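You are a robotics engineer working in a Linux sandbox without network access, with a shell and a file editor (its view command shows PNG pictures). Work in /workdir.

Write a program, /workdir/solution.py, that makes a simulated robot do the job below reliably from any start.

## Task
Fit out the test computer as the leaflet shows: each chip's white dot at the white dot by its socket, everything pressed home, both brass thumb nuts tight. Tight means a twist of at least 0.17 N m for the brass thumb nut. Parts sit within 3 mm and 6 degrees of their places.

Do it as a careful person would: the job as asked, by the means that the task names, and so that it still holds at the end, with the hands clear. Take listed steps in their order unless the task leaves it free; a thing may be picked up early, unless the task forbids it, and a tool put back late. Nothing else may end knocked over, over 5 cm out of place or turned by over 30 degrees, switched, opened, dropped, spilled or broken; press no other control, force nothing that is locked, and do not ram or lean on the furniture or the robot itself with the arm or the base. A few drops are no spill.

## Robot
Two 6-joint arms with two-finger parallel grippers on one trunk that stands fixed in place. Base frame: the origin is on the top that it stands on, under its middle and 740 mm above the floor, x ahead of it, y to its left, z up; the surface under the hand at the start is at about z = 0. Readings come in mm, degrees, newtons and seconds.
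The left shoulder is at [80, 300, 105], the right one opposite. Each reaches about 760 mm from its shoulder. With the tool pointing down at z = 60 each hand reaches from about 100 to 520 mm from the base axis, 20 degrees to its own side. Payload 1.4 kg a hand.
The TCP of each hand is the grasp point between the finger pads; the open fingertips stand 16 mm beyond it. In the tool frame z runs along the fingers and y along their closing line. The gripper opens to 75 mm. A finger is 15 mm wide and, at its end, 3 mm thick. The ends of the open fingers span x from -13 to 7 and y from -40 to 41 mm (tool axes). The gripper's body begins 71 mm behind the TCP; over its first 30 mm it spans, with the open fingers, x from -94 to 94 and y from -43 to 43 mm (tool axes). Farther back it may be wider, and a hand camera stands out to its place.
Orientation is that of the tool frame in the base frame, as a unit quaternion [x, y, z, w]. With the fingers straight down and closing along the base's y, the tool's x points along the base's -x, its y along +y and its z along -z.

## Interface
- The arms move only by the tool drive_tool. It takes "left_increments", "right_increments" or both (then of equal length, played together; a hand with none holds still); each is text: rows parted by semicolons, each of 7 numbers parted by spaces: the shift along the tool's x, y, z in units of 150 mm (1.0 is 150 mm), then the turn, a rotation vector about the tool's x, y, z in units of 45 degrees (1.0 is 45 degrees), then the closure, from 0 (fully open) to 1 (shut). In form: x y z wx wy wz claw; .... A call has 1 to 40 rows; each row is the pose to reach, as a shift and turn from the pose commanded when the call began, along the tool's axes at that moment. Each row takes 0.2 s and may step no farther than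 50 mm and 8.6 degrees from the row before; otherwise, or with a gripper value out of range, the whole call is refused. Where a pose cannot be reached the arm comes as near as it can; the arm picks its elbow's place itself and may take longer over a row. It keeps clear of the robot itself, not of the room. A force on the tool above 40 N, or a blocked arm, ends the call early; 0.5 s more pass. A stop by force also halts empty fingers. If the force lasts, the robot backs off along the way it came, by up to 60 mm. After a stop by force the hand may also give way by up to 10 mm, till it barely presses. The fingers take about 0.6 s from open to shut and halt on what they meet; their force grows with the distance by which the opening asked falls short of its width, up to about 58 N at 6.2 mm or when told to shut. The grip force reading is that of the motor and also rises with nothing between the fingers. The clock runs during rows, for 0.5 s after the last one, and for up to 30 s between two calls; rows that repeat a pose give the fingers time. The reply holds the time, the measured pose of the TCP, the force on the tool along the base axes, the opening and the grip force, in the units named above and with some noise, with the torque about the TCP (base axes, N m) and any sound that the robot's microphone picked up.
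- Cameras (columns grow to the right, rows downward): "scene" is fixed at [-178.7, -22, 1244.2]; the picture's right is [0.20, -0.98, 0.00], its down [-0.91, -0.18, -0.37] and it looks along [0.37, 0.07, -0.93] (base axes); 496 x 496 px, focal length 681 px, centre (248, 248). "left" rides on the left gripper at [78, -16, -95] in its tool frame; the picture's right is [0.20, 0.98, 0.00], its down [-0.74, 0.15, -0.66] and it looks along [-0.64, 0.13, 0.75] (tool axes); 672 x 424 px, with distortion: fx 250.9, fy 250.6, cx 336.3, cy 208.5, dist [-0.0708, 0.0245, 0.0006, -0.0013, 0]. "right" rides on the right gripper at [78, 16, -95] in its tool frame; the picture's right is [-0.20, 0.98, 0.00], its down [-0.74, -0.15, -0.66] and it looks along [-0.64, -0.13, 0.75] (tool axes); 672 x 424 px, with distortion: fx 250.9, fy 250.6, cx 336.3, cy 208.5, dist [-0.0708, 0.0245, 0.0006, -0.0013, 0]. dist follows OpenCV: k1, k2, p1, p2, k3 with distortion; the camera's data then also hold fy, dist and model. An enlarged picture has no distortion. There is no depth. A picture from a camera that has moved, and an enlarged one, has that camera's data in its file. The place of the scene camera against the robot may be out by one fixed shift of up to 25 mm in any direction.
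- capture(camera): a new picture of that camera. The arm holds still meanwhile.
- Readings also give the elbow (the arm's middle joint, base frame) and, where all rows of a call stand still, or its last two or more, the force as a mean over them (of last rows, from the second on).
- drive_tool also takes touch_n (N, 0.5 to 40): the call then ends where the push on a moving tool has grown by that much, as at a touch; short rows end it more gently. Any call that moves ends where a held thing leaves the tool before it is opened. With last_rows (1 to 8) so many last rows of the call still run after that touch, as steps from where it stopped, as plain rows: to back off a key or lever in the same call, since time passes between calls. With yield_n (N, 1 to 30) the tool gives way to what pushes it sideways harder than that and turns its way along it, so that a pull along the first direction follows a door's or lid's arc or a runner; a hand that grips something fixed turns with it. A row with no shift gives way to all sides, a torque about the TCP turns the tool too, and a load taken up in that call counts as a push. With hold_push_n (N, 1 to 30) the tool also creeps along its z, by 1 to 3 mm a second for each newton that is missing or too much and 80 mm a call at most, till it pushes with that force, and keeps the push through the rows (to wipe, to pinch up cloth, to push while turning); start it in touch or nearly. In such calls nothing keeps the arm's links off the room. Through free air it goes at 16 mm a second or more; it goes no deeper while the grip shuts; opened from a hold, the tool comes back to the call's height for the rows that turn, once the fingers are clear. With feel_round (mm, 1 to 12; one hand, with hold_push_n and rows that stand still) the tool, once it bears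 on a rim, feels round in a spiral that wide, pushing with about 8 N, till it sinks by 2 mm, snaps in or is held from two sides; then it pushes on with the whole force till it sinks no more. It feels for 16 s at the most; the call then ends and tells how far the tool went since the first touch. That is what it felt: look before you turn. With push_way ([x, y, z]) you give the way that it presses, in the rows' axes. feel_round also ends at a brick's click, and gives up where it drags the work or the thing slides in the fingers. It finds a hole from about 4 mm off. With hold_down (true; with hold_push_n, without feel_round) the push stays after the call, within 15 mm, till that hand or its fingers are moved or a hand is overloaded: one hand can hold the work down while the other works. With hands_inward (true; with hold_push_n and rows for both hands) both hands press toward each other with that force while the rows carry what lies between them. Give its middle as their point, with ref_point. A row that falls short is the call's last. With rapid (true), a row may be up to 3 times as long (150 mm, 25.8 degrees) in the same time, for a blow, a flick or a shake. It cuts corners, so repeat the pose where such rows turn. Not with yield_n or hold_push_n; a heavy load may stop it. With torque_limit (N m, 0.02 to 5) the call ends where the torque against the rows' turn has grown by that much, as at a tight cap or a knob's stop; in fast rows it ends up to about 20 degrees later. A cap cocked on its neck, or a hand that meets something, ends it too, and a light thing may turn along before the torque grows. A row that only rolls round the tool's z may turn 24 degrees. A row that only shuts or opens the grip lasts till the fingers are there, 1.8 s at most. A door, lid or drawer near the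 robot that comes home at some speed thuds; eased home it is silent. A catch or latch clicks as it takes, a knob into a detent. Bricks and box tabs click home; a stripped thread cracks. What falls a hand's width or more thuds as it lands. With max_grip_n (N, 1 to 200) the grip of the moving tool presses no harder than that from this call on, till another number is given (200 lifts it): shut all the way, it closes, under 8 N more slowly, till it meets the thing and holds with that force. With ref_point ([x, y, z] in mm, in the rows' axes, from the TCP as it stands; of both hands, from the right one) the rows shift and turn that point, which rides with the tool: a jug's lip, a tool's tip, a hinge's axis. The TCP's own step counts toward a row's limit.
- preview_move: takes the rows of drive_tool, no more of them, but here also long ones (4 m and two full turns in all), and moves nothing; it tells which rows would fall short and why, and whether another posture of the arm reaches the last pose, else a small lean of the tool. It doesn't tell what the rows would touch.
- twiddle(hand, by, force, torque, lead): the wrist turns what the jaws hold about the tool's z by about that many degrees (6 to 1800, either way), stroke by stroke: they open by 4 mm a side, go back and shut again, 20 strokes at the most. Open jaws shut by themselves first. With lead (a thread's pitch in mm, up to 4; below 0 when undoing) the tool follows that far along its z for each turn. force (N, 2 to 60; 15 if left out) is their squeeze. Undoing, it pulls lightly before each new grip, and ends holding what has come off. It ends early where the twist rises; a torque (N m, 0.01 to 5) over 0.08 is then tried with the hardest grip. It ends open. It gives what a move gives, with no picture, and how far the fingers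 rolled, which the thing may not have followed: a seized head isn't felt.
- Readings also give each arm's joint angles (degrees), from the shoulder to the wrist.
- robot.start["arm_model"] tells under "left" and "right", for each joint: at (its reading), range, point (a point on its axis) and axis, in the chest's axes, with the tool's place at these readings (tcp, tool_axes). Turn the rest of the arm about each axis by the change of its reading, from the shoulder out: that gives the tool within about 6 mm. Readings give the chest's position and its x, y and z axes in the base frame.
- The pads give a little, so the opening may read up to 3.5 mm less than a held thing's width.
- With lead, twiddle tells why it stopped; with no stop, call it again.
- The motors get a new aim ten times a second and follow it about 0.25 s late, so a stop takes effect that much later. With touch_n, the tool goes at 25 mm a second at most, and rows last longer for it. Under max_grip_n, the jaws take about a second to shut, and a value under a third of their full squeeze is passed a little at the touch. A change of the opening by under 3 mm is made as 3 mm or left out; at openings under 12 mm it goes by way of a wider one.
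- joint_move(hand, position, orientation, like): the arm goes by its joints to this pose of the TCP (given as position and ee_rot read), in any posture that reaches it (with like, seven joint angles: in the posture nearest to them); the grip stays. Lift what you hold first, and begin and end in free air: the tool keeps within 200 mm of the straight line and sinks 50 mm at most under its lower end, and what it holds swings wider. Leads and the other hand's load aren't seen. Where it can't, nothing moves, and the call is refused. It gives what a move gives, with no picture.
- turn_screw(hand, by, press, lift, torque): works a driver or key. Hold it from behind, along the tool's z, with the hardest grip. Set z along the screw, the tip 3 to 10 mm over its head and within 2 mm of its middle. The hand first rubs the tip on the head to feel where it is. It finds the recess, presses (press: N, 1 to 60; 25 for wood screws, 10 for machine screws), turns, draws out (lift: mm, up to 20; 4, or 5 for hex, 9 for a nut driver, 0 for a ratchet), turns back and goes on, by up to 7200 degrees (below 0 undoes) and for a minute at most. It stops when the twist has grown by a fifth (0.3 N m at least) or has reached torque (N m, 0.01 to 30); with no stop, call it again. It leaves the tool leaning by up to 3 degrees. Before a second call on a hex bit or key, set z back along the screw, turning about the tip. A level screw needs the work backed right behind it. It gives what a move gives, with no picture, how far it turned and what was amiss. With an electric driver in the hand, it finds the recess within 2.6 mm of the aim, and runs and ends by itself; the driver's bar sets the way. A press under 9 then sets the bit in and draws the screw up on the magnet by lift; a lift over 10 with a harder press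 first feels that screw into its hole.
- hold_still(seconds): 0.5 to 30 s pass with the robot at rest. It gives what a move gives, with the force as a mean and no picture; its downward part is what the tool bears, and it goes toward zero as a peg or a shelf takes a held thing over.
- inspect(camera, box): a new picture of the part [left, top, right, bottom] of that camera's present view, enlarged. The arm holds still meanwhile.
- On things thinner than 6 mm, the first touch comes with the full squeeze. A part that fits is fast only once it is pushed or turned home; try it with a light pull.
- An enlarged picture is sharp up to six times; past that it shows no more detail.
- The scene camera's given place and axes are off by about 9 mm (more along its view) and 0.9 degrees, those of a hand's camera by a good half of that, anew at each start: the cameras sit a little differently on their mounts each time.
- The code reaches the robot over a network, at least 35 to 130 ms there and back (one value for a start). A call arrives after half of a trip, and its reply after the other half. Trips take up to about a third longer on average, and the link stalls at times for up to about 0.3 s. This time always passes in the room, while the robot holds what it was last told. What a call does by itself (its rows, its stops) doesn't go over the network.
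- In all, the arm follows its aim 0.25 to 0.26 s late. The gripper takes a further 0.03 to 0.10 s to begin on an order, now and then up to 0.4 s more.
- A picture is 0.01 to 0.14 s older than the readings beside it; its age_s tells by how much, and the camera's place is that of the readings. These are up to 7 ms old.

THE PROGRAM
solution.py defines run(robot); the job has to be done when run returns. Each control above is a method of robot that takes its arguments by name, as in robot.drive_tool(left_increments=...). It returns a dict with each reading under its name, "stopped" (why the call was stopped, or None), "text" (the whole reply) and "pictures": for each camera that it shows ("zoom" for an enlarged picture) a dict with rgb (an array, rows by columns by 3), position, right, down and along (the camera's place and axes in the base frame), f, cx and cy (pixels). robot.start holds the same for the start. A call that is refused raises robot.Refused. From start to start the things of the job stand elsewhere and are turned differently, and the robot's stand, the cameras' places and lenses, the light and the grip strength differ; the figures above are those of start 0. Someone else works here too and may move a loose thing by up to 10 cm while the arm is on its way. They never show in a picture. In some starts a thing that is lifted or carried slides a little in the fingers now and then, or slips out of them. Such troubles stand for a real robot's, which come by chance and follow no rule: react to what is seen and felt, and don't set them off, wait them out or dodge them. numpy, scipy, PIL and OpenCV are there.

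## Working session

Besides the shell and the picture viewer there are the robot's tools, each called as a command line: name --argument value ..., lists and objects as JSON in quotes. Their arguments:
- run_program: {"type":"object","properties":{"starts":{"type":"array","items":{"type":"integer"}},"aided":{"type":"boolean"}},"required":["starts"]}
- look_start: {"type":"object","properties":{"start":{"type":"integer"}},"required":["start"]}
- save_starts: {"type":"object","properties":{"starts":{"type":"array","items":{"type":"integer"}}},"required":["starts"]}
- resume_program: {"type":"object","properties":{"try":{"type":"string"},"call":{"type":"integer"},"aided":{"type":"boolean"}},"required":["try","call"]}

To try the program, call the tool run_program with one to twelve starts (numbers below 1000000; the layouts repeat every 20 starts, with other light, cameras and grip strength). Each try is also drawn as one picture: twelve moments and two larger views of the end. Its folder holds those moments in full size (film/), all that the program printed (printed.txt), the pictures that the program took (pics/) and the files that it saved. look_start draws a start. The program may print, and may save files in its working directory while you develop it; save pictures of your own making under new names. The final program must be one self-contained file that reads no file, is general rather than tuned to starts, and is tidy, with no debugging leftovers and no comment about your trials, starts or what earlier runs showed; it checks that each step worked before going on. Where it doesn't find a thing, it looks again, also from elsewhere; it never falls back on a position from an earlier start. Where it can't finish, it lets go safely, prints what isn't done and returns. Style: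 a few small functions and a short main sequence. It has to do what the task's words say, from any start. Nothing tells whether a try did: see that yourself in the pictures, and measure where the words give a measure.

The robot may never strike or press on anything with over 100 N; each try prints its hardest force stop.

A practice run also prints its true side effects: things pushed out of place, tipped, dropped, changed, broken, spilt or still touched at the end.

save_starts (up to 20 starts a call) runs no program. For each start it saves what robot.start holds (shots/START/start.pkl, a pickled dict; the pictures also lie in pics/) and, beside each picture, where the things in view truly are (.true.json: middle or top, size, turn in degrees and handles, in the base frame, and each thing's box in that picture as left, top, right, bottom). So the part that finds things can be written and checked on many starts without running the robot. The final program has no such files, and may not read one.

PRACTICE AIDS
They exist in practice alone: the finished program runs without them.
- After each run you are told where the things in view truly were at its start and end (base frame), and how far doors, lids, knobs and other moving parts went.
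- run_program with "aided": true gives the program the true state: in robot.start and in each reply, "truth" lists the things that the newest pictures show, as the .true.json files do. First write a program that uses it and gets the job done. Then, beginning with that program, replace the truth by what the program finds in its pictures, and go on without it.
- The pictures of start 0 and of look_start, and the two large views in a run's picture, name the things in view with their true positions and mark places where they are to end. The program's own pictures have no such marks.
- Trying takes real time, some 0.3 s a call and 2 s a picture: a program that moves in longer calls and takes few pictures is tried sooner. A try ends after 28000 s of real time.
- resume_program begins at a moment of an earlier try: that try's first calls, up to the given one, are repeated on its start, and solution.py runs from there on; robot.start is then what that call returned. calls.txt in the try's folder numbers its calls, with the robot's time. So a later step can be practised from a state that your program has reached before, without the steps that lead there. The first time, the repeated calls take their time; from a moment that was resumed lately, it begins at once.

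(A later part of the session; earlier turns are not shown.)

```bash
cd /workdir && ls && wc -l src/*.py && cat solution.py | head -40
```

```text
BF.pkl
FY.pkl
__pycache__
ba.py
ba_board.py
ba_finger.py
boards.pkl
build.py
cal6.pkl
chk.py
core.py
cs.sh
dev.py
diag.py
e1.py
e2.py
e3.py
e4.py
e5.py
e6.py
e7.py
e8.py
e9.py
ed.py
f1.txt
f2.txt
feas.py
kin.py
lab.py
lg.py
mont.py
montage.py
o1.py
old
pics
res.sh
runs
s.sh
shots
slid.py
solution.py
src
start0
summ.py
t1.py
t10.py
t11.py
t12.py
t13.py
t14.py
t15.py
t16.py
t17.py
t18.py
t19.py
t2.py
t20.py
t21.py
t22.py
t23.py
t24.py
t25.py
t26.py
t27.py
t28.py
t29.py
t3.py
t30.py
t31.py
t32.py
t33.py
t34.py
t35.py
t36.py
t37.py
t38.py
t39.py
t4.py
t40.py
t41.py
t42.py
t43.py
t44.py
t45.py
t46.py
t47.py
t48.py
t49.py
t5.py
t50.py
t51.py
t52.py
t53.py
t54.py
t55.py
t56.py
t57.py
t58.py
t59.py
t6.py
t60.py
t61.py
t62.py
t63.py
t64.py
t65.py
t66.py
t7.py
t70.py
t71.py
t72.py
t73.py
t74.py
t75.py
t76.py
t77.py
t78.py
t79.py
t8.py
t80.py
t81.py
t82.py
t83.py
t84.py
t85.py
t86.py
t87.py
t88.py
t9.py
t90.pkl
t90.py
t90.txt
t91.py
t92.py
t93.py
truths.py
v
x_views.py
   118 src/a_geom.py
   145 src/b_models.py
   257 src/c_vision.py
   213 src/d_arm.py
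   135 src/e_plan.py
   179 src/f_cell.py
   245 src/g_survey.py
   388 src/h_handle.py
   255 src/i_seat.py
   163 src/j_main.py
  2098 total
import sys; sys.path.insert(0,'/workdir')
from dev import *
RESUME=None
def body(robot):
    if RESUME: cell=resume(robot,*RESUME)
    else: cell=Cell(robot); set_up(cell); checkpoint()
    done=sum(p.home for p in cell.parts)
    try:
        for k,(kind,place) in list(enumerate(SEATS))[done:]:
            log('STEP',k,kind.name); do_step(cell,kind,place); checkpoint(); done=k+1
    except Trouble as e: print('stopped',e); log('STOPPED',e)
    finally: print('steps done',done)
    stand_back(cell)
def run(robot): harness(robot,body)
```

```bash
cd /workdir && cat src/h_handle.py
```

```text
# ---------------------------------------------------------------- picking and carrying

MOST_SWING = 60


def grip_at(x, y, bite, turn, tilt):
    """The tool's pose with its pads over this point and the lowest corner of the fingertips at this height."""
    tool = flat(0, 0, 0, turn) @ pose(turn=(0, 180 + tilt, 0))
    pad, tips = carry(tool, (1 - 4.5 * np.clip(tilt / 25, -1, 1), 0, 16)), carry(tool, [(7, 0, 16), (-5, 0, 16)])
    return flat(x - pad[0], y - pad[1], bite - tips[:, 2].min()) @ tool


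@functools.cache
def grips(kind, by_ends):
    """Tool poses, in the part's frame, that take it from above by its sides or by its ends; and a cost for each."""
    tools, costs = [], []
    spots = [kind.middle] if by_ends else [(offset, kind.middle[1]) for offset in kind.offsets]
    tilts, bites = (0, -10, 10, -15, 15, -20, 20, 24, 27, -30, 30, -38, -46), (kind.bite, (kind.bite + kind.height) / 2)
    for turn, tilt, (x, y), bite in itertools.product((0, 180), tilts, spots, bites[:1] if kind is LYING_FUSE else bites):
        tools.append(grip_at(x, y, bite, turn + 90 * by_ends, tilt))
        costs.append(abs(tilt) / (5 if kind is LYING_FUSE else 10) + abs(x - spots[0][0]) / 8 + 6 * (bite > kind.bite))
    return np.array(tools), np.array(costs)


def lean(in_fuse):
    """The angle from a fuse's axis to the tool's, about their closing line."""
    return np.degrees(np.arctan2(in_fuse[..., 0, 2], -in_fuse[..., 2, 2]))


def swung(in_fuse, angle):
    """The tool's pose in a fuse's frame once the fuse has been swung between the pads by this angle."""
    return FUSE_HEAD @ pose(turn=(0, angle, 0)) @ inv(FUSE_HEAD) @ in_fuse


def swingable(in_fuse):
    """Whether a grip has the head of a fuse well between the pads, so that it can be swung about it."""
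    x, _, z = (inv(in_fuse) @ FUSE_HEAD)[:, :3, 3].T
    return (abs(x - 1) < 2.6) & (z < 14.8) & (abs(lean(in_fuse)) < 92)


def hurdle(arm, tools, relief, opening):
    """For each row of tool poses: a cost for nearing things or the arm's limits; infinite where one of them can't be taken,
    or the first one can't be come at from above."""
    joints = arm.inverse(tools)
    slack = arm.slack(joints).min(1)
    cost = np.where(slack > 2, 8 / np.maximum(slack, 2) + np.maximum(60 - joints[:, :, 2].min(1), 0) / 10, np.inf)
    for column in joints.transpose(1, 0, 2):
        rows = np.flatnonzero(np.isfinite(cost))
        if len(rows):
            depth = intrusion(arm, column[rows], relief, opening)
            cost[rows] += np.where(depth > 3, np.inf, 2 * depth) + np.maximum(6 - elbow_room(arm, column[rows], opening) / 3, 0) ** 2
    rows = np.flatnonzero(np.isfinite(cost))
    if len(rows):
        cost[rows[intrusion(arm, above(arm, joints[rows, 0], 65), relief, opening, wide=True) > 2]] = np.inf
    return cost


@dataclass
class Move:
    """A part's pose, as turned to suit the grip, and the pose to which that arm can carry it; the tool's pose on each."""
    cost: float
    arm: Arm
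    part: Part
    width: float
    start: np.ndarray
    grip: np.ndarray
    goal: np.ndarray
    hold: np.ndarray
    direct: bool = False


def descent(arm, tools):
    return np.stack([lifted(arm, tools, height) for height in (0, 12, 24)], -3)


def takings(arm, relief, part, skew):
    """Tool poses that take a part with the pads at this skew to its sides, its width between them, and the cost of each
    with the part either way round. The pads turn it till its sides or its ends lie against them."""
    by_ends, middle = skew > 45, flat(*part.kind.middle)
    takes = middle @ flat(0, 0, 0, skew - 90 * by_ends) @ inv(middle) @ grips(part.kind, by_ends)[0]
    width = abs(flat(0, 0, 0, skew)[:2, 1]) @ (part.kind.length, part.kind.width)
    costs = np.array([hurdle(arm, descent(arm, part.pose @ flat(0, 0, 0, turn) @ takes), relief, width + 10) for turn in part.kind.turns])
    return takes, width, costs + (3 * by_ends + abs(skew - 90 * by_ends) / 5 if width < OPENING - 15 else np.inf)


def wipe(cell, arm, relief, in_fuse, angle):
    """Where a held fuse can be swung by this angle, or by as much of it as will go at once: the cost,
    the pose of the fuse against a post, its way from there, and the tool's pose on it."""
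    angle = np.clip(angle, -MOST_SWING, MOST_SWING)
    side, reach, hold = np.sign(angle), FUSE_HEAD[2, 3] * abs(np.sin(np.radians(angle))), swung(in_fuse, angle)
    way = np.array([flat(side * away, 0, height) for away, height in ((reach + 8, -12), (reach + 4, -21), (0, 0), (12, 10))])
    walls = np.array([cell.board.pose @ flat(*post, 56, yaw) @ flat(side * 6.9, 0) for post in POSTS for yaw in range(30, 360, 60)])
    costs = hurdle(arm, walls[:, None] @ way @ hold, relief, FUSE.width)
    return costs.min(), walls[costs.argmin()], way, hold


def awkward(cell, part):
    """A cost for taking a part where that has failed before, or a fuse that lies aslant."""
    return 8 * sum(norm(miss - part.pose[:3, 3]) < 12 for miss in cell.misses) + 15 * (part.kind is LYING_FUSE and part.pose[2, 2] < 0.98)


def plan(cell, arm, relief, part, goal, kind=None, skew=0):
    """The best way for this arm to carry a part to a goal: a seat for that kind, else a place on the table."""
    (takes, width, taking), (puts, costs) = takings(arm, relief, part, skew), grips(part.kind, skew > 45)
    way = [flat(0, 0, height) for height in ((0, kind.depth + 3, kind.depth + 14) if kind else (0, 12, 24))]
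    way += [flat(0, 0, kind.depth, -turn) for turn in (50, 100) if kind is NUT]
    way += [pose(turn=(0, tilt, 0)) for tilt in (-5, 5) if kind is FUSE and not skew]
    if kind is FUSE and part.kind is LYING_FUSE:
        rows, tilts = np.transpose(list(itertools.product(np.flatnonzero(swingable(inv(LIE) @ takes)), range(-30, 31, 10))))
        takes, taking, swings = takes[rows], taking[:, rows], lean(inv(LIE) @ takes[rows]) - tilts
        puts = np.array([swung(inv(LIE) @ take, swing) for take, swing in zip(takes, swings)])
        costs = np.where(abs(swings) < 110, costs[rows] + abs(swings) / 40 + abs(tilts) / 8, np.inf)
    goals = [goal @ flat(0, 0, 0, turn) for turn in (kind or part.kind).turns]
    putting = np.array([hurdle(arm, end @ np.array(way) @ puts[:, None], relief, width + 6) for end in goals])
    total = costs + taking.min(0) + 2 * putting.min(0) + awkward(cell, part) + 3 * cell.setbacks * cell.chance.random(len(costs))
    for row in np.argsort(total)[:np.isfinite(total).sum()] if kind is FUSE and part.kind is LYING_FUSE else ():
        if row == total.argmin():
            total[row] += sum(wipe(cell, arm, relief, swung(inv(LIE) @ takes[row], done), swings[row] - done)[0]
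                              for done in (0, 0.6 * swings[row])) / 8
    best = total.argmin()
    start = part.pose @ flat(0, 0, 0, part.kind.turns[taking[:, best].argmin()])
    return Move(total[best], arm, part, width, start, takes[best], goals[putting[:, best].argmin()], puts[best], kind is not None)


def cheapest(moves):
    return min(moves, key=lambda move: move.cost)


def free_places(cell, *arms):
    """Places on the table with room round them, those that suit these arms best first."""
    points = carry(cell.board.pose, AREA)
    points = points[(cell.relief().intrusion(points[:, None], 3) < MARGINS[3] + 1) & (points[:, 0] > 100)]
    stretch = np.max([abs(abs(points[:, 0] + 1j * points[:, 1] - arm.foot) - 340) for arm in arms], 0)
    return points[np.argsort(stretch)]


def resting_on(tool, point):
    """The tool's pose, shifted so that its shut fingertips rest on this point."""
    tips = carry(tool, list(itertools.product((7, -5), (-2.6, 2.6), (16,))))
    return pose(point - tips[tips[:, 2] < tips[:, 2].min() + 1].mean(0)) @ tool


def drags(cell, relief, part):
    """Moves that draw a loose part into the open under the shut fingertips, in a way that does not tip it."""
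    kind, body, moves = part.kind, carry(part.pose, part.kind.skin), []
    top = carry(part.pose, (*kind.middle, kind.height - 0.5))
    tilts = np.array(list(itertools.product(range(0, 360, 15), (-20, 0, 20), (-38, -20, 0, 15, 30))))
    tools = np.array([resting_on(flat(0, 0, 0, yaw) @ pose(turn=(bank, 0, 0)) @ pose(turn=(0, 180 + tilt, 0)), top) for yaw, bank, tilt in tilts])
    starts = [hurdle(arm, descent(arm, tools), relief, 0) + abs(tilts[:, 1:]).sum(1) / 15 for arm in cell.arms]
    for bearing, length in itertools.product(range(0, 360, 20), (35, 70)):
        shift = flat(0, 0, 0, bearing)[:3, 0] * length
        rubs = relief.intrusion(body + np.linspace(0, shift, 15)[:, None] + (0, 0, 1), 0)
        if rubs.max() > rubs[0] or any(2.2 * kind.height * abs(shift @ part.pose[:3, :2]) / length > (kind.length, kind.width)):
            continue
        goal = flat(*(part.pose[:2, 3] + shift[:2]), 0, heading(part.pose[:, 0]))
        after = min(takings(arm, relief, Part(kind, goal), 0)[2].min() for arm in cell.arms) + relief.intrusion(carry(goal, kind.skin), 2) / 4
        for arm, start in zip(cell.arms, starts):
            rows = np.argsort(start)[:30]
            costs = start[rows] + hurdle(arm, np.array([pose(shift * k / 3) for k in (1, 2, 3)]) @ tools[rows, None], relief, 0) / 2
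            grip = inv(part.pose) @ tools[rows[costs.argmin()]]
            moves.append(Move(3 + costs.min() + min(after, 16) / 2, arm, part, 0, part.pose, grip, pose(shift) @ part.pose, grip))
    return moves


def relays(cell, relief, part, kind, seat):
    """Moves that take a part to a place on the table from which it can get to its seat."""
    lifts = [(takings(arm, relief, part, skew)[2].min(), skew, arm)
             for arm in cell.arms for skew in ((0,) if kind is NUT else (0, -15, 15, -28, 28, -38, 38, 90, 75, 105, 60, 120))]
    lifts.sort(key=lambda lift: lift[0])
    moves = drags(cell, relief, part) if part.holder is None and lifts[0][0] + awkward(cell, part) > 8 else []
    for cost, skew, first in lifts[:4]:
        for second in cell.arms if np.isfinite(cost) else []:
            for place in free_places(cell, first, second)[:6]:
                options = [plan(cell, first, relief, part, flat(*place, yaw), None, skew) for yaw in range(0, 360 // len(part.kind.turns), 30)]
                for there in options:
                    if np.isfinite(there.cost):
                        there.cost += plan(cell, second, relief, Part(part.kind, there.goal), seat, kind).cost
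                if np.isfinite(cheapest(options).cost):
                    return moves + options
    return moves


def choose(cell, kind, seat):
    """The move that brings a part of this kind to its seat, or else nearer to it."""
    parts = [part for part in cell.parts if fitted_as(part) is kind and not part.home]
    reliefs = {part: cell.relief(part) for part in [part for part in parts if within(part, Thing(kind.shape, seat), 2).any()] or parts}
    moves = [plan(cell, arm, relief, part, seat, kind, 90 * (part.kind is FUSE)) for arm in cell.arms for part, relief in reliefs.items()]
    if moves and cheapest(moves).cost > 14 and kind not in (MEMORY, *CARDS):
        moves += [move for part, relief in reliefs.items() for move in relays(cell, relief, part, kind, seat)]
    if not moves:
        raise Trouble(f"no {kind.name} is in sight")
    if cheapest(moves).cost == np.inf:
        raise Lost(parts[cell.setbacks % len(parts)])
    return cheapest(moves)


def sight(cell, arm, anchor, points, doubt=(2, 2, 2, 0.6, 0.6, 0.6), least=0.45, needed=True):
    """Looks at these points and learns from the anchor, a thing that stands still, where the tool truly is.
    Where the look is not needed, the anchor is only taken for lost if it ought to show well and does not."""
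    if arm.held:
        arm.held.pose = arm.tool @ arm.held.in_hand
        points = [*points, *corners_of(arm.held, 4)]
    picture = arm.look(points)
    body = [anchor] + [part for part in cell.parts if part.home and anchor is cell.board]
    others = arm.hand(picture) + cell.things(*body)
    found = fit(picture, body, others, doubt, flat(*np.mean(points, 0)), 8, 0.65 if anchor is cell.board else 0.85)
    if found.score > least:
        arm.drift, picture.pose = inv(found.motion) @ arm.drift, inv(found.motion) @ picture.pose
    elif needed or (found.score < 0.2 and len(visible_edges(picture, body, others).points) > 80):
        raise Lost(anchor)
    return picture


def support(cell, part):
    """The holder or the board that a part rests in, else the part itself."""
    return part.holder or (cell.board if within(part, cell.board, 0).all() else part)


def see_part(cell, arm, part, first=False):
    """Looks at a part that is to be picked up, for the first time from nearby, or again with the fingers round it."""
    anchor, doubt = support(cell, part), 5 if first else 1
    if anchor is part:
        height = 0.6 if part.kind is LYING_FUSE and part.pose[2, 3] < 1 else 2
        return sight(cell, arm, part, corners_of(part, 2.5 * doubt), (doubt, doubt, height, 0.6, 0.6, doubt), 0.4, first)
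    picture = sight(cell, arm, anchor, corners_of(part, 15 + 15 * doubt), (doubt, doubt, 2, 0.6, 0.6, doubt / 2), 0.45, first)
    if anchor.shape is RACK:
        part.pose = flat(*part.pose[:3, 3], heading(part.pose[:, 0]))    # held upright, it does not bind in its slot
        return
    play = PLAY[TRAY][1:] if anchor.shape is TRAY else (doubt / 2, 0.3, 1, 1, 2)
    found = fit(picture, [part], arm.hand(picture) + cell.things(part), (doubt, *play), tries=6)
    if found.score > 0.58:
        part.pose = found.motion @ part.pose
    elif first:
        raise Lost(part)


def between_pads(kind, in_hand):
    """The pose in the hand once the pads have centred and squared the part."""
    axis, squared, centre = in_hand[:3, abs(in_hand[1, :2]).argmax()], np.eye(4), (*kind.middle, kind.bite)
    squared[:3, :3] = Rotation.align_vectors([(0, np.sign(axis[1]), 0)], [axis])[0].as_matrix() @ in_hand[:3, :3]
    squared[:3, 3] = carry(in_hand, centre) * (1, 0, 1) - carry(squared, centre)
    return squared


def see_held(cell, arm, picture):
    """The pose of the held part by this picture, allowing for a slide in the fingers."""
    part = arm.held
    part.pose = arm.tool @ part.in_hand
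    others, pads = arm.hand(picture) + cell.things(part), arm.tool @ flat(0, 0, 12)
    if part.kind in (FUSE, MEMORY, *CARDS):
        firm = fit(picture, [part], others, (0.5, 0.3, 0.3, 0.2, 0.3, 0.3), pads, 4, 0.85)
        play = (0.3, 0.4, 0.8 if part.kind is FUSE else 4, 2.5, 0.2, 0.3)
        slid = fit(picture, [part], others, play, flat(*pads[:3, 3], heading(pads[:, 1])), 10, 0.9)
    else:
        firm = fit(picture, [part], others, (0.3, 0.7, 0.3, 1, 0.3, 1), pads, 4)
        slid = fit(picture, [part], others, (2, 0.7, 2.5, 1, 5, 1), pads, 10, 0.9)
    if slid.score > firm.score + 0.15 and slid.count > 0.7 * firm.count:
        log("SLID", firm.score, slid.score)
        part.in_hand, firm = between_pads(part.kind, inv(arm.tool) @ slid.motion @ part.pose), slid
    part.pose = firm.motion @ part.pose


def show_held(cell, arm, doubt=5):
    """Holds the part up to the other hand's camera, face on, to see with both cameras how it sits between the fingers."""
    part, viewer, mirror = arm.held, cell.other(arm), (np.sign(arm.foot.imag), 1, 1, 1, 1, 1)
    cell.travel(arm, SHOWING * mirror + cell.chance.uniform(-3, 3, 6))
    own = arm.look(corners_of(Thing(part.shape, arm.tool @ part.in_hand), 12))
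    part.pose, fingers, pads = arm.tool @ part.in_hand, arm.fingers(arm.tool), arm.tool @ flat(0, 0, 12)
    picture = viewer.glance(WATCHING * mirror, np.r_[corners_of(part, 12), carry(arm.tool, [(-60, 0, -55), (20, 0, -55)])])
    others = [Thing(PALM_SHAPE, arm.tool)] + viewer.hand(picture) + cell.things(part)
    picture.pose = inv(fit(picture, [part] + fingers, others, (3, 3, 3, 0.7, 0.7, 0.7), pads, 10, 0.6).motion) @ picture.pose
    hand = fit(picture, fingers, [part] + others, (2, 0.1, 2, 0.1, 1, 0.1), pads, 10, 0.9)
    picture.pose = inv(hand.motion) @ picture.pose
    held = fit_views([(view, fingers + others) for view in (picture, own)], [part], (3, 0.2, 3, 0.2, doubt, 0.3), pads, 2 * doubt, 0.85)
    log("SHOWN", held.score, hand.score, gap(inv(pads) @ part.pose, inv(pads) @ held.motion @ part.pose))
    log_views([(view, fingers + others) for view in (picture, own)], part, held)
    if min(held.score, hand.score) > 0.4:
        part.in_hand = between_pads(part.kind, inv(arm.tool) @ held.motion @ part.pose)


def approach(cell, move, opening):
    """Brings the hand by sight to just above its grip on the part. Tells the way up from there."""
    arm, part, grip = move.arm, move.part, move.grip
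    part.pose = move.start
    cell.take_up(arm)
    arm.grip(opening)
    cell.travel(arm, above(arm, arm.inverse(part.pose @ grip), 60))
    see_part(cell, arm, part, first=True)
    arm.drift = cell.shift(support(cell, part), inv(arm.drift)) @ arm.drift
    way = descent(arm, part.pose @ grip)
    rise = (way[1] - way[0])[:3, 3] / 12
    arm.settle(way[1], tries=1)
    see_part(cell, arm, part)
    arm.settle(pose(5 * rise) @ part.pose @ grip, within=0.8)
    return rise


def drag(cell, move):
    arm, shift = move.arm, (move.goal - move.start)[:3, 3]
    rise = approach(cell, move, 0)
    tools = [pose(shift * share) @ move.part.pose @ move.grip for share in np.linspace(0, 1, 15)]
    arm.slide(-6 * rise, 2)
    arm.follow(tools, 4)
    log("dragged", gap(tools[-1], arm.tool), arm.force, truth(move.part.kind.name.split()[-1]))
    back_off(arm, 40)
    look_for(cell, move.part, move.goal[:3, 3])


def beneath(cell, part):
    """The holder that a part stands in, or a loose part that it lies on or against; else None."""
    return part.holder or next((other for other in cell.parts if other is not part and not other.holder and within(part, other, 3).any()), None)


def stays(cell, arm, base):
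    """Whether a thing has stayed where it is as a part was lifted off it."""
    picture, arm.held.pose = arm.look(corners_of(base)), arm.tool @ arm.held.in_hand
    found = fit(picture, [base], arm.hand(picture) + cell.things(base), (2, 2, 2, 0.6, 0.6, 1), tries=4)
    return found.score > (0.5 if base in cell.holders else 0.35) and (found.motion @ base.pose - base.pose)[2, 3] < 8


def touch_down(cell, arm, part, grip, rise):
    """Lets the fingertips down onto the table, which tells their height, till they stand at their grip on the part."""
    for _ in range(3):
        arm.slide(-11 * rise, 2)
        height = arm.tip_height(arm.tool)
        if abs(height) > 4:
            raise Trouble(f"the fingers do not get round the {part.kind.name}")
        arm.drift = raised(arm.drift, -height)
        sight(cell, arm, part, corners_of(part, 4), (1.5, 1.5, 0.15, 0.3, 0.3, 1), 0.3, needed=False)
        log("touched", height, gap(np.eye(4), inv(arm.tool) @ part.pose @ grip), arm.force)
        if abs((inv(arm.tool) @ part.pose @ grip)[0, 3]) < (1.3 if part.kind is LYING_FUSE else 2.5):
            return
        arm.slide(11 * rise)
        arm.settle(pose(5 * rise) @ part.pose @ grip, within=0.8)
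    raise Trouble(f"the fingers can't be set beside the {part.kind.name}")


def pick(cell, move):
    arm, part, grip = move.arm, move.part, move.grip
    way, relief = descent(arm, move.start @ grip)[None], cell.relief(part)
    cell.misses.append(move.start[:3, 3])
    rise = approach(cell, move, move.width + next((play - 4 for play in (32, 24) if hurdle(arm, way, relief, move.width + play)[0] < 2), 10))
    if arm.tip_height(part.pose @ grip) < 1 and part.pose[2, 2] > 0.995:
        touch_down(cell, arm, part, grip, rise)
    else:
        arm.slide(-(4 if isinstance(beneath(cell, part), Part) else 5.5) * rise, 2)
        see_part(cell, arm, part)
    if norm(gap(arm.tool, part.pose @ grip)[:3]) > 6:
        raise Trouble(f"the fingers do not get round the {part.kind.name}")
    arm.grip(0, 50)
    log("gripped", gap(between_pads(part.kind, inv(arm.tool) @ part.pose), inv(grip)), arm.width)
    if not 0.15 * move.width < arm.width < move.width + 3:
        raise Lost(part)
    lift(cell, arm, part, rise)
    cell.misses.pop()


def lift(cell, arm, part, rise):
    """Lifts the gripped part. Where the thing beneath it comes along, both are put back."""
    arm.held, arm.held_width, holder, base = part, arm.width, part.holder, beneath(cell, part)
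    part.arm, part.in_hand, part.holder, part.placed = arm, between_pads(part.kind, inv(arm.tool) @ part.pose), None, False
    arm.slide(26 * rise)
    if base and not stays(cell, arm, base):
        arm.slide(-28 * rise, 2)
        if holder is cell.board:
            arm.press(part.kind.push, part.in_hand[:3, 3])
        let_go(arm)
        part.holder, part.placed = holder, holder is cell.board
        raise Lost(base)
    part.place = None


def let_go(arm):
    part, arm.held = arm.held, None
    part.pose = arm.tool @ part.in_hand
    arm.grip(arm.width + 12)


def put_down(cell, arm, place):
    part = arm.held
    cell.travel(arm, arm.inverse(raised(place, 14) @ inv(part.in_hand)))
    arm.settle(raised(place, 7) @ inv(part.in_hand), tries=1)
    arm.slide((0, 0, -12), 2)
    let_go(arm)
    part.pose = place
    back_off(arm, 40)
```

```bash
cd /workdir && cat src/d_arm.py
```

```text
# ---------------------------------------------------------------- the arms

class Trouble(Exception):
    """A step did not work."""


class Lost(Trouble):
    """A thing is not where it was thought to be."""

    def __init__(self, thing):
        super().__init__(f"the {thing.kind.name if isinstance(thing, Part) else 'board, tray or rack'} is not where it was")
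        self.thing = thing


SHOULDER, UPPER_ARM, FOREARM, ELBOW_BEND, WRIST_DROP, HAND = (20, 105), 264.0, 252.3, 13.72, 73.9, (44.05, 0, 166.1)
JOINTS = [0, 1, 3, 4, 5, 6]
OPENING = 75.0
FRICTION = np.array([0.17, 0.33, 0.25, 0.25, 0.3, 0.2])
STIFFNESS = np.array([85, 85, 85, 10, 10, 10]) * 1e3


def reachable(joints):
    if np.isnan(joints).any():
        raise Trouble("a place is out of reach")
    return joints


class Arm:
    """An arm with its hand camera. Poses that go in and out are true ones, as far as it is calibrated."""

    def __init__(self, robot, side):
        self.robot, self.side = robot, side
        model = robot.start["arm_model"][side]
        self.foot = complex(*model["point"][0][:2])
        self.limits = np.array(model["range"])[JOINTS]
        self.offsets, self.camera_error, self.calibrated = np.zeros(6), np.eye(4), False
        self.opening, self.held, self.held_width = OPENING, None, 0.0
        self.lag, self.tint, self.drift = np.zeros(6), 1.0, np.eye(4)
        self.read(robot.start)
        self.told, self.adrift = self.forward(self.joints), False
        self.lens = Picture(robot.start["pictures"][side])
        self.nominal_mount = inv(self.told) @ self.lens.pose

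    def links(self, joints):
        """Elbow, wrist, centre of the hand's joints and the motor beside it, for each set of joint angles."""
        swing, upper, fore, pitch = np.radians(np.moveaxis(joints, -1, 0)[:4])
        spans = [UPPER_ARM * np.exp(1j * upper), FOREARM * np.exp(1j * (upper + fore - np.radians(ELBOW_BEND))),
                 WRIST_DROP * np.exp(1j * (upper + fore + pitch)), -65j * np.exp(1j * (upper + fore + pitch))]
        plane = SHOULDER[1] + 1j * SHOULDER[0] + np.cumsum(spans, 0)
        ground = self.foot + plane.imag * np.exp(-1j * swing)
        return np.stack([ground.real, ground.imag, plane.real], -1)

    def forward(self, joints):
        q = np.reshape(joints, (-1, 6))
        turn = (Rotation.from_euler("ZY", np.c_[-q[:, 0], q[:, 1:4].sum(1)], degrees=True)
                * Rotation.from_euler("XZ", np.c_[90 - q[:, 4], -q[:, 5]], degrees=True))
        tools = np.tile(np.eye(4), (len(q), 1, 1))
        tools[:, :3, :3], tools[:, :3, 3] = turn.as_matrix(), self.links(q)[2] + turn.apply(HAND)
        return tools.reshape(np.shape(joints)[:-1] + (4, 4))

    def inverse(self, tools):
        """Joint angles for each tool pose; NaN where it is too far away."""
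        t = np.reshape(tools, (-1, 4, 4))
        centre = t[:, :3, 3] - t[:, :3, :3] @ HAND
        ground = centre[:, 0] + 1j * centre[:, 1] - self.foot
        turn = Rotation.from_rotvec(np.outer(-np.angle(ground), (0, 0, 1))) * Rotation.from_matrix(t[:, :3, :3])
        pitch, yaw, roll = turn.as_euler("YXZ").T
        pitch %= 2 * np.pi
        span = centre[:, 2] - SHOULDER[1] + 1j * (abs(ground) - SHOULDER[0]) - WRIST_DROP * np.exp(1j * pitch)
        with np.errstate(invalid="ignore"):
            bend = np.arccos((abs(span) ** 2 - UPPER_ARM ** 2 - FOREARM ** 2) / (2 * UPPER_ARM * FOREARM))
            upper = np.angle(span / (UPPER_ARM + FOREARM * np.exp(1j * bend)))
        q = np.degrees([-np.angle(ground), upper, bend, pitch - upper - bend, -yaw, -roll]).T
        return (q + (0, 0, ELBOW_BEND, -ELBOW_BEND, 90, 0)).reshape(np.shape(tools)[:-2] + (6,))

    def slack(self, joints):
        """Degrees left to the nearest limit, for true joint angles."""
        read = joints - self.offsets
        left = np.minimum(read - self.limits[:, 0], self.limits[:, 1] - read).min(-1)
        return np.nan_to_num(np.minimum(left, joints[..., 2] - 2 * ELBOW_BEND), nan=-90)

    @property
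    def tool(self):
        return self.drift @ self.forward(self.joints + self.offsets)

    def aim(self, tool):
        """What the motors read when the tool truly has this pose, near the present one."""
        return reachable(self.inverse(inv(self.drift) @ tool)) - self.offsets

    @property
    def mount(self):
        return self.nominal_mount @ self.camera_error

    def read(self, reply):
        tool = pose(reply[f"{self.side}_position"], Rotation.from_quat(reply[f"{self.side}_ee_rot"]).as_rotvec(degrees=True))
        self.joints, self.width = self.inverse(tool), reply[f"{self.side}_grip_width"]
        self.force, self.reply = np.array(reply[f"{self.side}_force"]), reply
        self.twist = reply[f"{self.side}_wrist_torque"][2]

    def drive(self, path, **options):
        """Plays a path of joint angles, as the motors read them. Tells whether it ran to its end."""
        tools = self.forward(np.array(path))
        for first in range(0, len(tools), 40):
            steps = inv(self.told) @ tools[first:first + 40]
            rows = [np.r_[step[:3, 3] / 150, turn_of(step) / 45, 1 - self.opening / OPENING] for step in steps]
            text = ";".join(" ".join(f"{value:.5f}" for value in row) for row in rows)
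            self.read(self.robot.drive_tool(**{f"{self.side}_increments": text}, **options))
            stopped = self.reply["stopped"] or "out of reach" in self.reply["text"]
            self.told = self.forward(self.joints) if self.reply["stopped"] else self.told @ steps[-1]
            if stopped or self.adrift:
                self.anchor()
            if self.held and self.width < 0.7 * self.held_width - 0.35:
                part, self.held = self.held, None
                part.pose = self.tool @ part.in_hand
                raise Lost(part)
            if stopped:
                return False
        return True

    def anchor(self):
        """After a move that fell short, the command is not known exactly: it is set anew, to where the arm is."""
        tool, self.adrift = self.forward(self.joints), True
        position, orientation, like = (self.reply[f"{self.side}_{name}"] for name in ("position", "ee_rot", "joint angles"))
        with contextlib.suppress(self.robot.Refused):
            self.read(self.robot.joint_move(hand=self.side, position=position, orientation=orientation, like=like))
            self.told, self.adrift = tool, False

    def sweep(self, stops, stride=35.0):
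        """Rows that go by the joints from the present command through these stops, with a pause at each."""
        path = [self.inverse(self.told)]
        for stop in stops:
            for count in itertools.count(1):
                rows = np.linspace(path[-1], stop, count + 1)
                tools = self.forward(rows)
                turns = Rotation.from_matrix((inv(tools[:-1]) @ tools[1:])[:, :3, :3]).magnitude()
                if norm(np.diff(tools[:, :3, 3], axis=0), axis=1).max() < stride and np.degrees(turns.max()) < 7.5:
                    break
            path += [*rows[1:], stop]
        return path[1:]

    def slide(self, shift, stride=4.0):
        """Moves the command in a straight line by this shift."""
        count = int(norm(shift) / stride) + 1
        line = [pose(np.multiply(shift, k / count)) @ self.told for k in [*range(1, count + 1), count]]
        return self.drive(reachable(self.inverse(line)))

    def strain(self, joints, force, point):
        """By how much each joint has to be told beyond its place to push down with this force at this point of the tool."""
        heights = (self.forward(joints + self.offsets + np.r_[np.zeros((1, 6)), 1e-3 * np.eye(6)]) @ np.r_[point, 1])[:, 2]
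        return np.degrees(np.degrees((heights[0] - heights[1:]) / 1e-3) * force / STIFFNESS)

    def follow(self, tools, force=0):
        """Goes through these poses, which lie near the present one and near each other, bearing down with this force."""
        stops = [stop + self.lag + self.strain(stop, force, (0, 0, 10)) for stop in self.aim(np.array(tools))]
        return self.drive(self.sweep(stops[:1], 4) + [*stops[1:], stops[-1]])

    def press(self, force, point):
        """Pushes straight down at this point of the tool, and eases off again."""
        rest, strain = self.inverse(self.told), self.strain(self.joints, force - max(self.force[2] - 8, 0), point)
        beyond = norm(gap(self.told, self.forward(rest + strain))[:3])
        self.drive(self.sweep([rest + strain * 200 / max(beyond, 200)], 4))
        self.drive(self.sweep([rest], 10))

    def grip(self, opening, force=200):
        self.opening = float(np.clip(opening, 0, OPENING))
        self.drive([self.inverse(self.told)] * 6, max_grip_n=force)

    def settle(self, tool, points=((0, 0, 16),), within=0.6, tries=5, rise=5):
        """Comes down onto a pose, again and again till these points of the tool are within so much of their places.

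        Each joint always arrives from the same side, so that its friction can be made up for."""
        goal = self.aim(tool)
        lifted = self.aim(raised(tool, rise)) - goal
        side = np.where(lifted > (0.05, 0.2, 0.05, 0.05, 0.05, 0.05), 1, -1)
        run_up = side * np.maximum(abs(lifted), 2 * FRICTION + (0.2, 0.6, 0.4, 0.3, 0.2, 0.2))
        for attempt in range(tries):
            aim = goal + self.lag - side * FRICTION
            if not self.drive(self.sweep([aim + run_up]) + [aim + run_up * share for share in (0.6, 0.3, 0.1, 0, 0)]):
                raise Trouble("the hand met something")
            self.lag = np.clip(self.lag + 0.6 * (goal - self.joints), -1.5, 1.5)
            miss = carry(self.tool, points) - carry(tool, points)
            if norm(miss * (1, 1, 0.4), axis=1).max() < within * (1 + 0.1 * attempt):
                return

    def view(self, box):
        """An enlarged picture of this box of the camera's view."""
        picture = Picture(self.robot.inspect(camera=self.side, box=box)["pictures"]["zoom"], self.tint)
        picture.pose = self.tool @ self.mount
        return picture

    def look(self, points):
        self.lens.pose = self.tool @ self.mount
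        return self.view(self.lens.frame(points))

    def glance(self, joints, points):
        """An enlarged picture of these points from a posture nearby, to which the way is clear."""
        rest = self.inverse(self.told)
        self.drive(self.sweep([joints - self.offsets]))
        picture = self.look(points)
        self.drive(self.sweep([rest]))
        return picture

    def fingers(self, tool):
        return [Thing(FINGERS[side], tool @ flat(0, side * max(self.width, 0) / 2)) for side in (-1, 1)]

    def tip_height(self, tool):
        return carry(tool, list(itertools.product((7, -5), (-self.width / 2, self.width / 2), (16,))))[:, 2].min()

    def hand(self, picture):
        tool = picture.pose @ inv(self.mount)
        return self.fingers(tool) + [Thing(PALM_SHAPE, tool)]
```

```bash
cd /workdir && grep -n "dragged" runs/07*_start*/printed.txt | cut -c1-260 | head -40; ls runs/076_start135 | head; cat src/j_main.py
```

```text
calls.txt
cell.pkl
cell_1015.pkl
cell_103.pkl
cell_1051.pkl
cell_1088.pkl
cell_1148.pkl
cell_1271.pkl
cell_1393.pkl
cell_140.pkl


# ---------------------------------------------------------------- the job

def set_up(cell):
    score, cell.board.pose = find_board(cell.scene, [], (300, 100), 450, (10, 10, 0.3, 0.1, 0.1, 4))
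    if score < 0.2:
        cell.scene = Picture(cell.robot.capture(camera="scene")["pictures"]["scene"])
        score, cell.board.pose = find_board(cell.scene, [], (300, 100), 450, (10, 10, 0.3, 0.1, 0.1, 4))
    if cell.board.pose is None:
        raise Trouble("the board is not in sight")
    for arm in cell.arms:
        cell.calibrate(arm)
    cell.take_up(cell.arms[0])
    survey(cell, lambda: not missing(cell), cell.board.pose[:3, 3])


def fetch(cell, kind, place):
    """Gets a part of this kind into the hand that can seat it, and gives it its place, as turned to suit the grip."""
    for _ in range(5):
        move = choose(cell, kind, cell.board.pose @ place)
        log("MOVE", kind.name, move.arm.side, move.direct, "grip" if move.width else "DRAG", move.cost, gap(np.eye(4), move.start), (move.goal - move.start)[:2, 3], "tilt", turn_of(flat(0, 0, 0, 90 - heading(move.grip[:, 1])) @ move.grip @ pose(turn=(0, 180, 0)))[1], move.grip[:3, 3])
        turned = inv(cell.board.pose) @ move.goal
        (pick if move.width else drag)(cell, move)
        if move.direct:
            if move.part.kind is LYING_FUSE:
                stand_up(cell, move.arm, cell.board.pose @ turned, lean(move.hold))
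            move.part.place = turned
            return
        if move.width:
            put_down(cell, move.arm, move.goal)
    raise Trouble(f"the {kind.name} can't be brought to its seat")


def bound_for(part, place):
    return part.place is not None and norm(gap(part.place, place)[:3]) < 1


def put_in(cell, kind, place):
    """Gets a part of this kind into its seat and lets it go. One that is in the hand for this seat is used."""
    if cell.active.held and not bound_for(cell.active.held, place):
        set_aside(cell, cell.active)
    if not cell.active.held:
        fetch(cell, kind, place)
    arm, part = cell.active, cell.active.held
    (start_nut if kind is NUT else insert)(cell, arm, cell.board.pose @ part.place)
    let_go(arm)
    part.holder, part.placed = cell.board, True
    arm.slide((0, 0, 25))
    return part


def go_back(cell, place):
    """Takes the hand back to a part that has been let go at this place, if there is one."""
    for part in cell.parts:
        if part.placed and bound_for(part, place):
            seat = cell.board.pose @ part.place
            cell.take_up(part.arm)
            cell.travel(part.arm, part.arm.inverse(raised(seat, 30) @ inv(part.in_hand)))
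            see_board(cell, part.arm, seat)
            return part


def needs_regrip(cell, place):
    """Whether there is little room at this place for a hand that holds a fuse by its sides, and none stands ready to be taken by its faces."""
    holds = np.array([grip_at(0, 0, FUSE.bite, turn, tilt) for turn in FUSE.turns for tilt in range(-30, 31, 5)])
    ways = np.array([raised(cell.board.pose @ place, height) for height in (0, 9, 20)]) @ holds[:, None]
    room = max((hurdle(arm, ways, cell.relief(), FUSE.width + 6) < 4).sum() for arm in cell.arms)
    log("room", room)
    return room < 5 and not any(part.kind is FUSE for part in cell.parts)


def fit_part(cell, kind, place):
    part = go_back(cell, place) or put_in(cell, kind, place)
    seat = cell.board.pose @ part.place
    (screw_on if kind is NUT else press_home)(cell, part, seat)
    part.home, arm = True, cell.active
    if norm(gap(seat, arm.drift @ seat)[:2]) > 5:
        arm.drift = cell.shift(cell.board, inv(arm.drift)) @ arm.drift
    return part


def set_aside(cell, arm):
    """Puts the held part down on the table. One that can't stand there is forgotten."""
    part, relief = arm.held, cell.relief()
    tipped = [pose(turn=(0, tip, 0)) for tip in ((-90, 90, -45, 45, 0) if part.kind is FUSE else (0,))]
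    places = np.array([flat(*place, yaw) @ raised(tip, -carry(tip, part.kind.skin)[:, 2].min())
                       for place in free_places(cell, arm)[:20] for yaw in range(0, 360, 30) for tip in tipped])
    costs = hurdle(arm, np.array([raised(places, height) for height in (0, 14)]).swapaxes(0, 1) @ inv(part.in_hand), relief, arm.width + 12)
    put_down(cell, arm, places[costs.argmin()])
    if part.kind in (FUSE, MEMORY, *CARDS):
        cell.parts.remove(part)


def find_board_again(cell, arm):
    for _ in range(6):
        cell.look_elsewhere(arm, cell.board.pose[:3, 3], (0, 0, 1), (300, 380))
        if relocate_board(cell, arm, arm.look(corners_of(cell.board, 120))):
            return
    raise Trouble("the board is not in sight")


def left_at_seat(cell, gone):
    """Whether this is a part that stands upright in a slot and has left the fingers right at its seat, so that it may be in it."""
    return (isinstance(gone, Part) and gone.kind in (FUSE, MEMORY, *CARDS) and gone.holder is None and gone.place is not None
            and norm(gap(gone.pose, cell.board.pose @ gone.place)[:3]) < 30)


def recover(cell, trouble):
    """Backs off, frees the hand unless it is worth another try, and looks for whatever is no longer where it was."""
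    arm, gone = cell.active, getattr(trouble, "thing", None)
    around = arm.tool[:3, 3]
    if not arm.held:
        arm.grip(max(arm.width, 12) + 10)
    back_off(arm, 25)
    arm.anchor()
    if gone is cell.board:
        find_board_again(cell, arm)
    elif left_at_seat(cell, gone):
        gone.holder, gone.placed = cell.board, True
    elif not (arm.held and arm.held.kind in (MEMORY, *CARDS)):
        if arm.held:
            set_aside(cell, arm)
        look_for(cell, gone, around)


def do_step(cell, kind, place):
    trouble = None
    for cell.setbacks in range(7):
        try:
            if trouble:
                recover(cell, trouble)
            if place is FUSE_PLACES[0] and needs_regrip(cell, place):
                fit_part(cell, kind, FUSE_PLACES[1]).home = False
            return fit_part(cell, kind, place)
        except cell.troubles as caught:
            log("TROUBLE", repr(caught)[:80])
            trouble = caught
    raise Trouble(f"the {kind.name} can't be fitted ({trouble})")


def stand_back(cell):
    arm = cell.active
    with contextlib.suppress(*cell.troubles):
        if arm.held:
            set_aside(cell, arm)
    with contextlib.suppress(*cell.troubles):
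        arm.grip(max(arm.width, 30))
        cell.park(arm)


def run(robot):
    cell, left = Cell(robot), list(SEATS)
    try:
        set_up(cell)
        while left:
            do_step(cell, *left[0])
            left.pop(0)
        print("Done: every part is home and both thumb nuts are tight.")
    except cell.troubles as trouble:
        print(f"Stopped: {trouble}. Not fitted: {', '.join(kind.name for kind, _ in left)}.")
    if cell.board.pose is not None:
        stand_back(cell)
```

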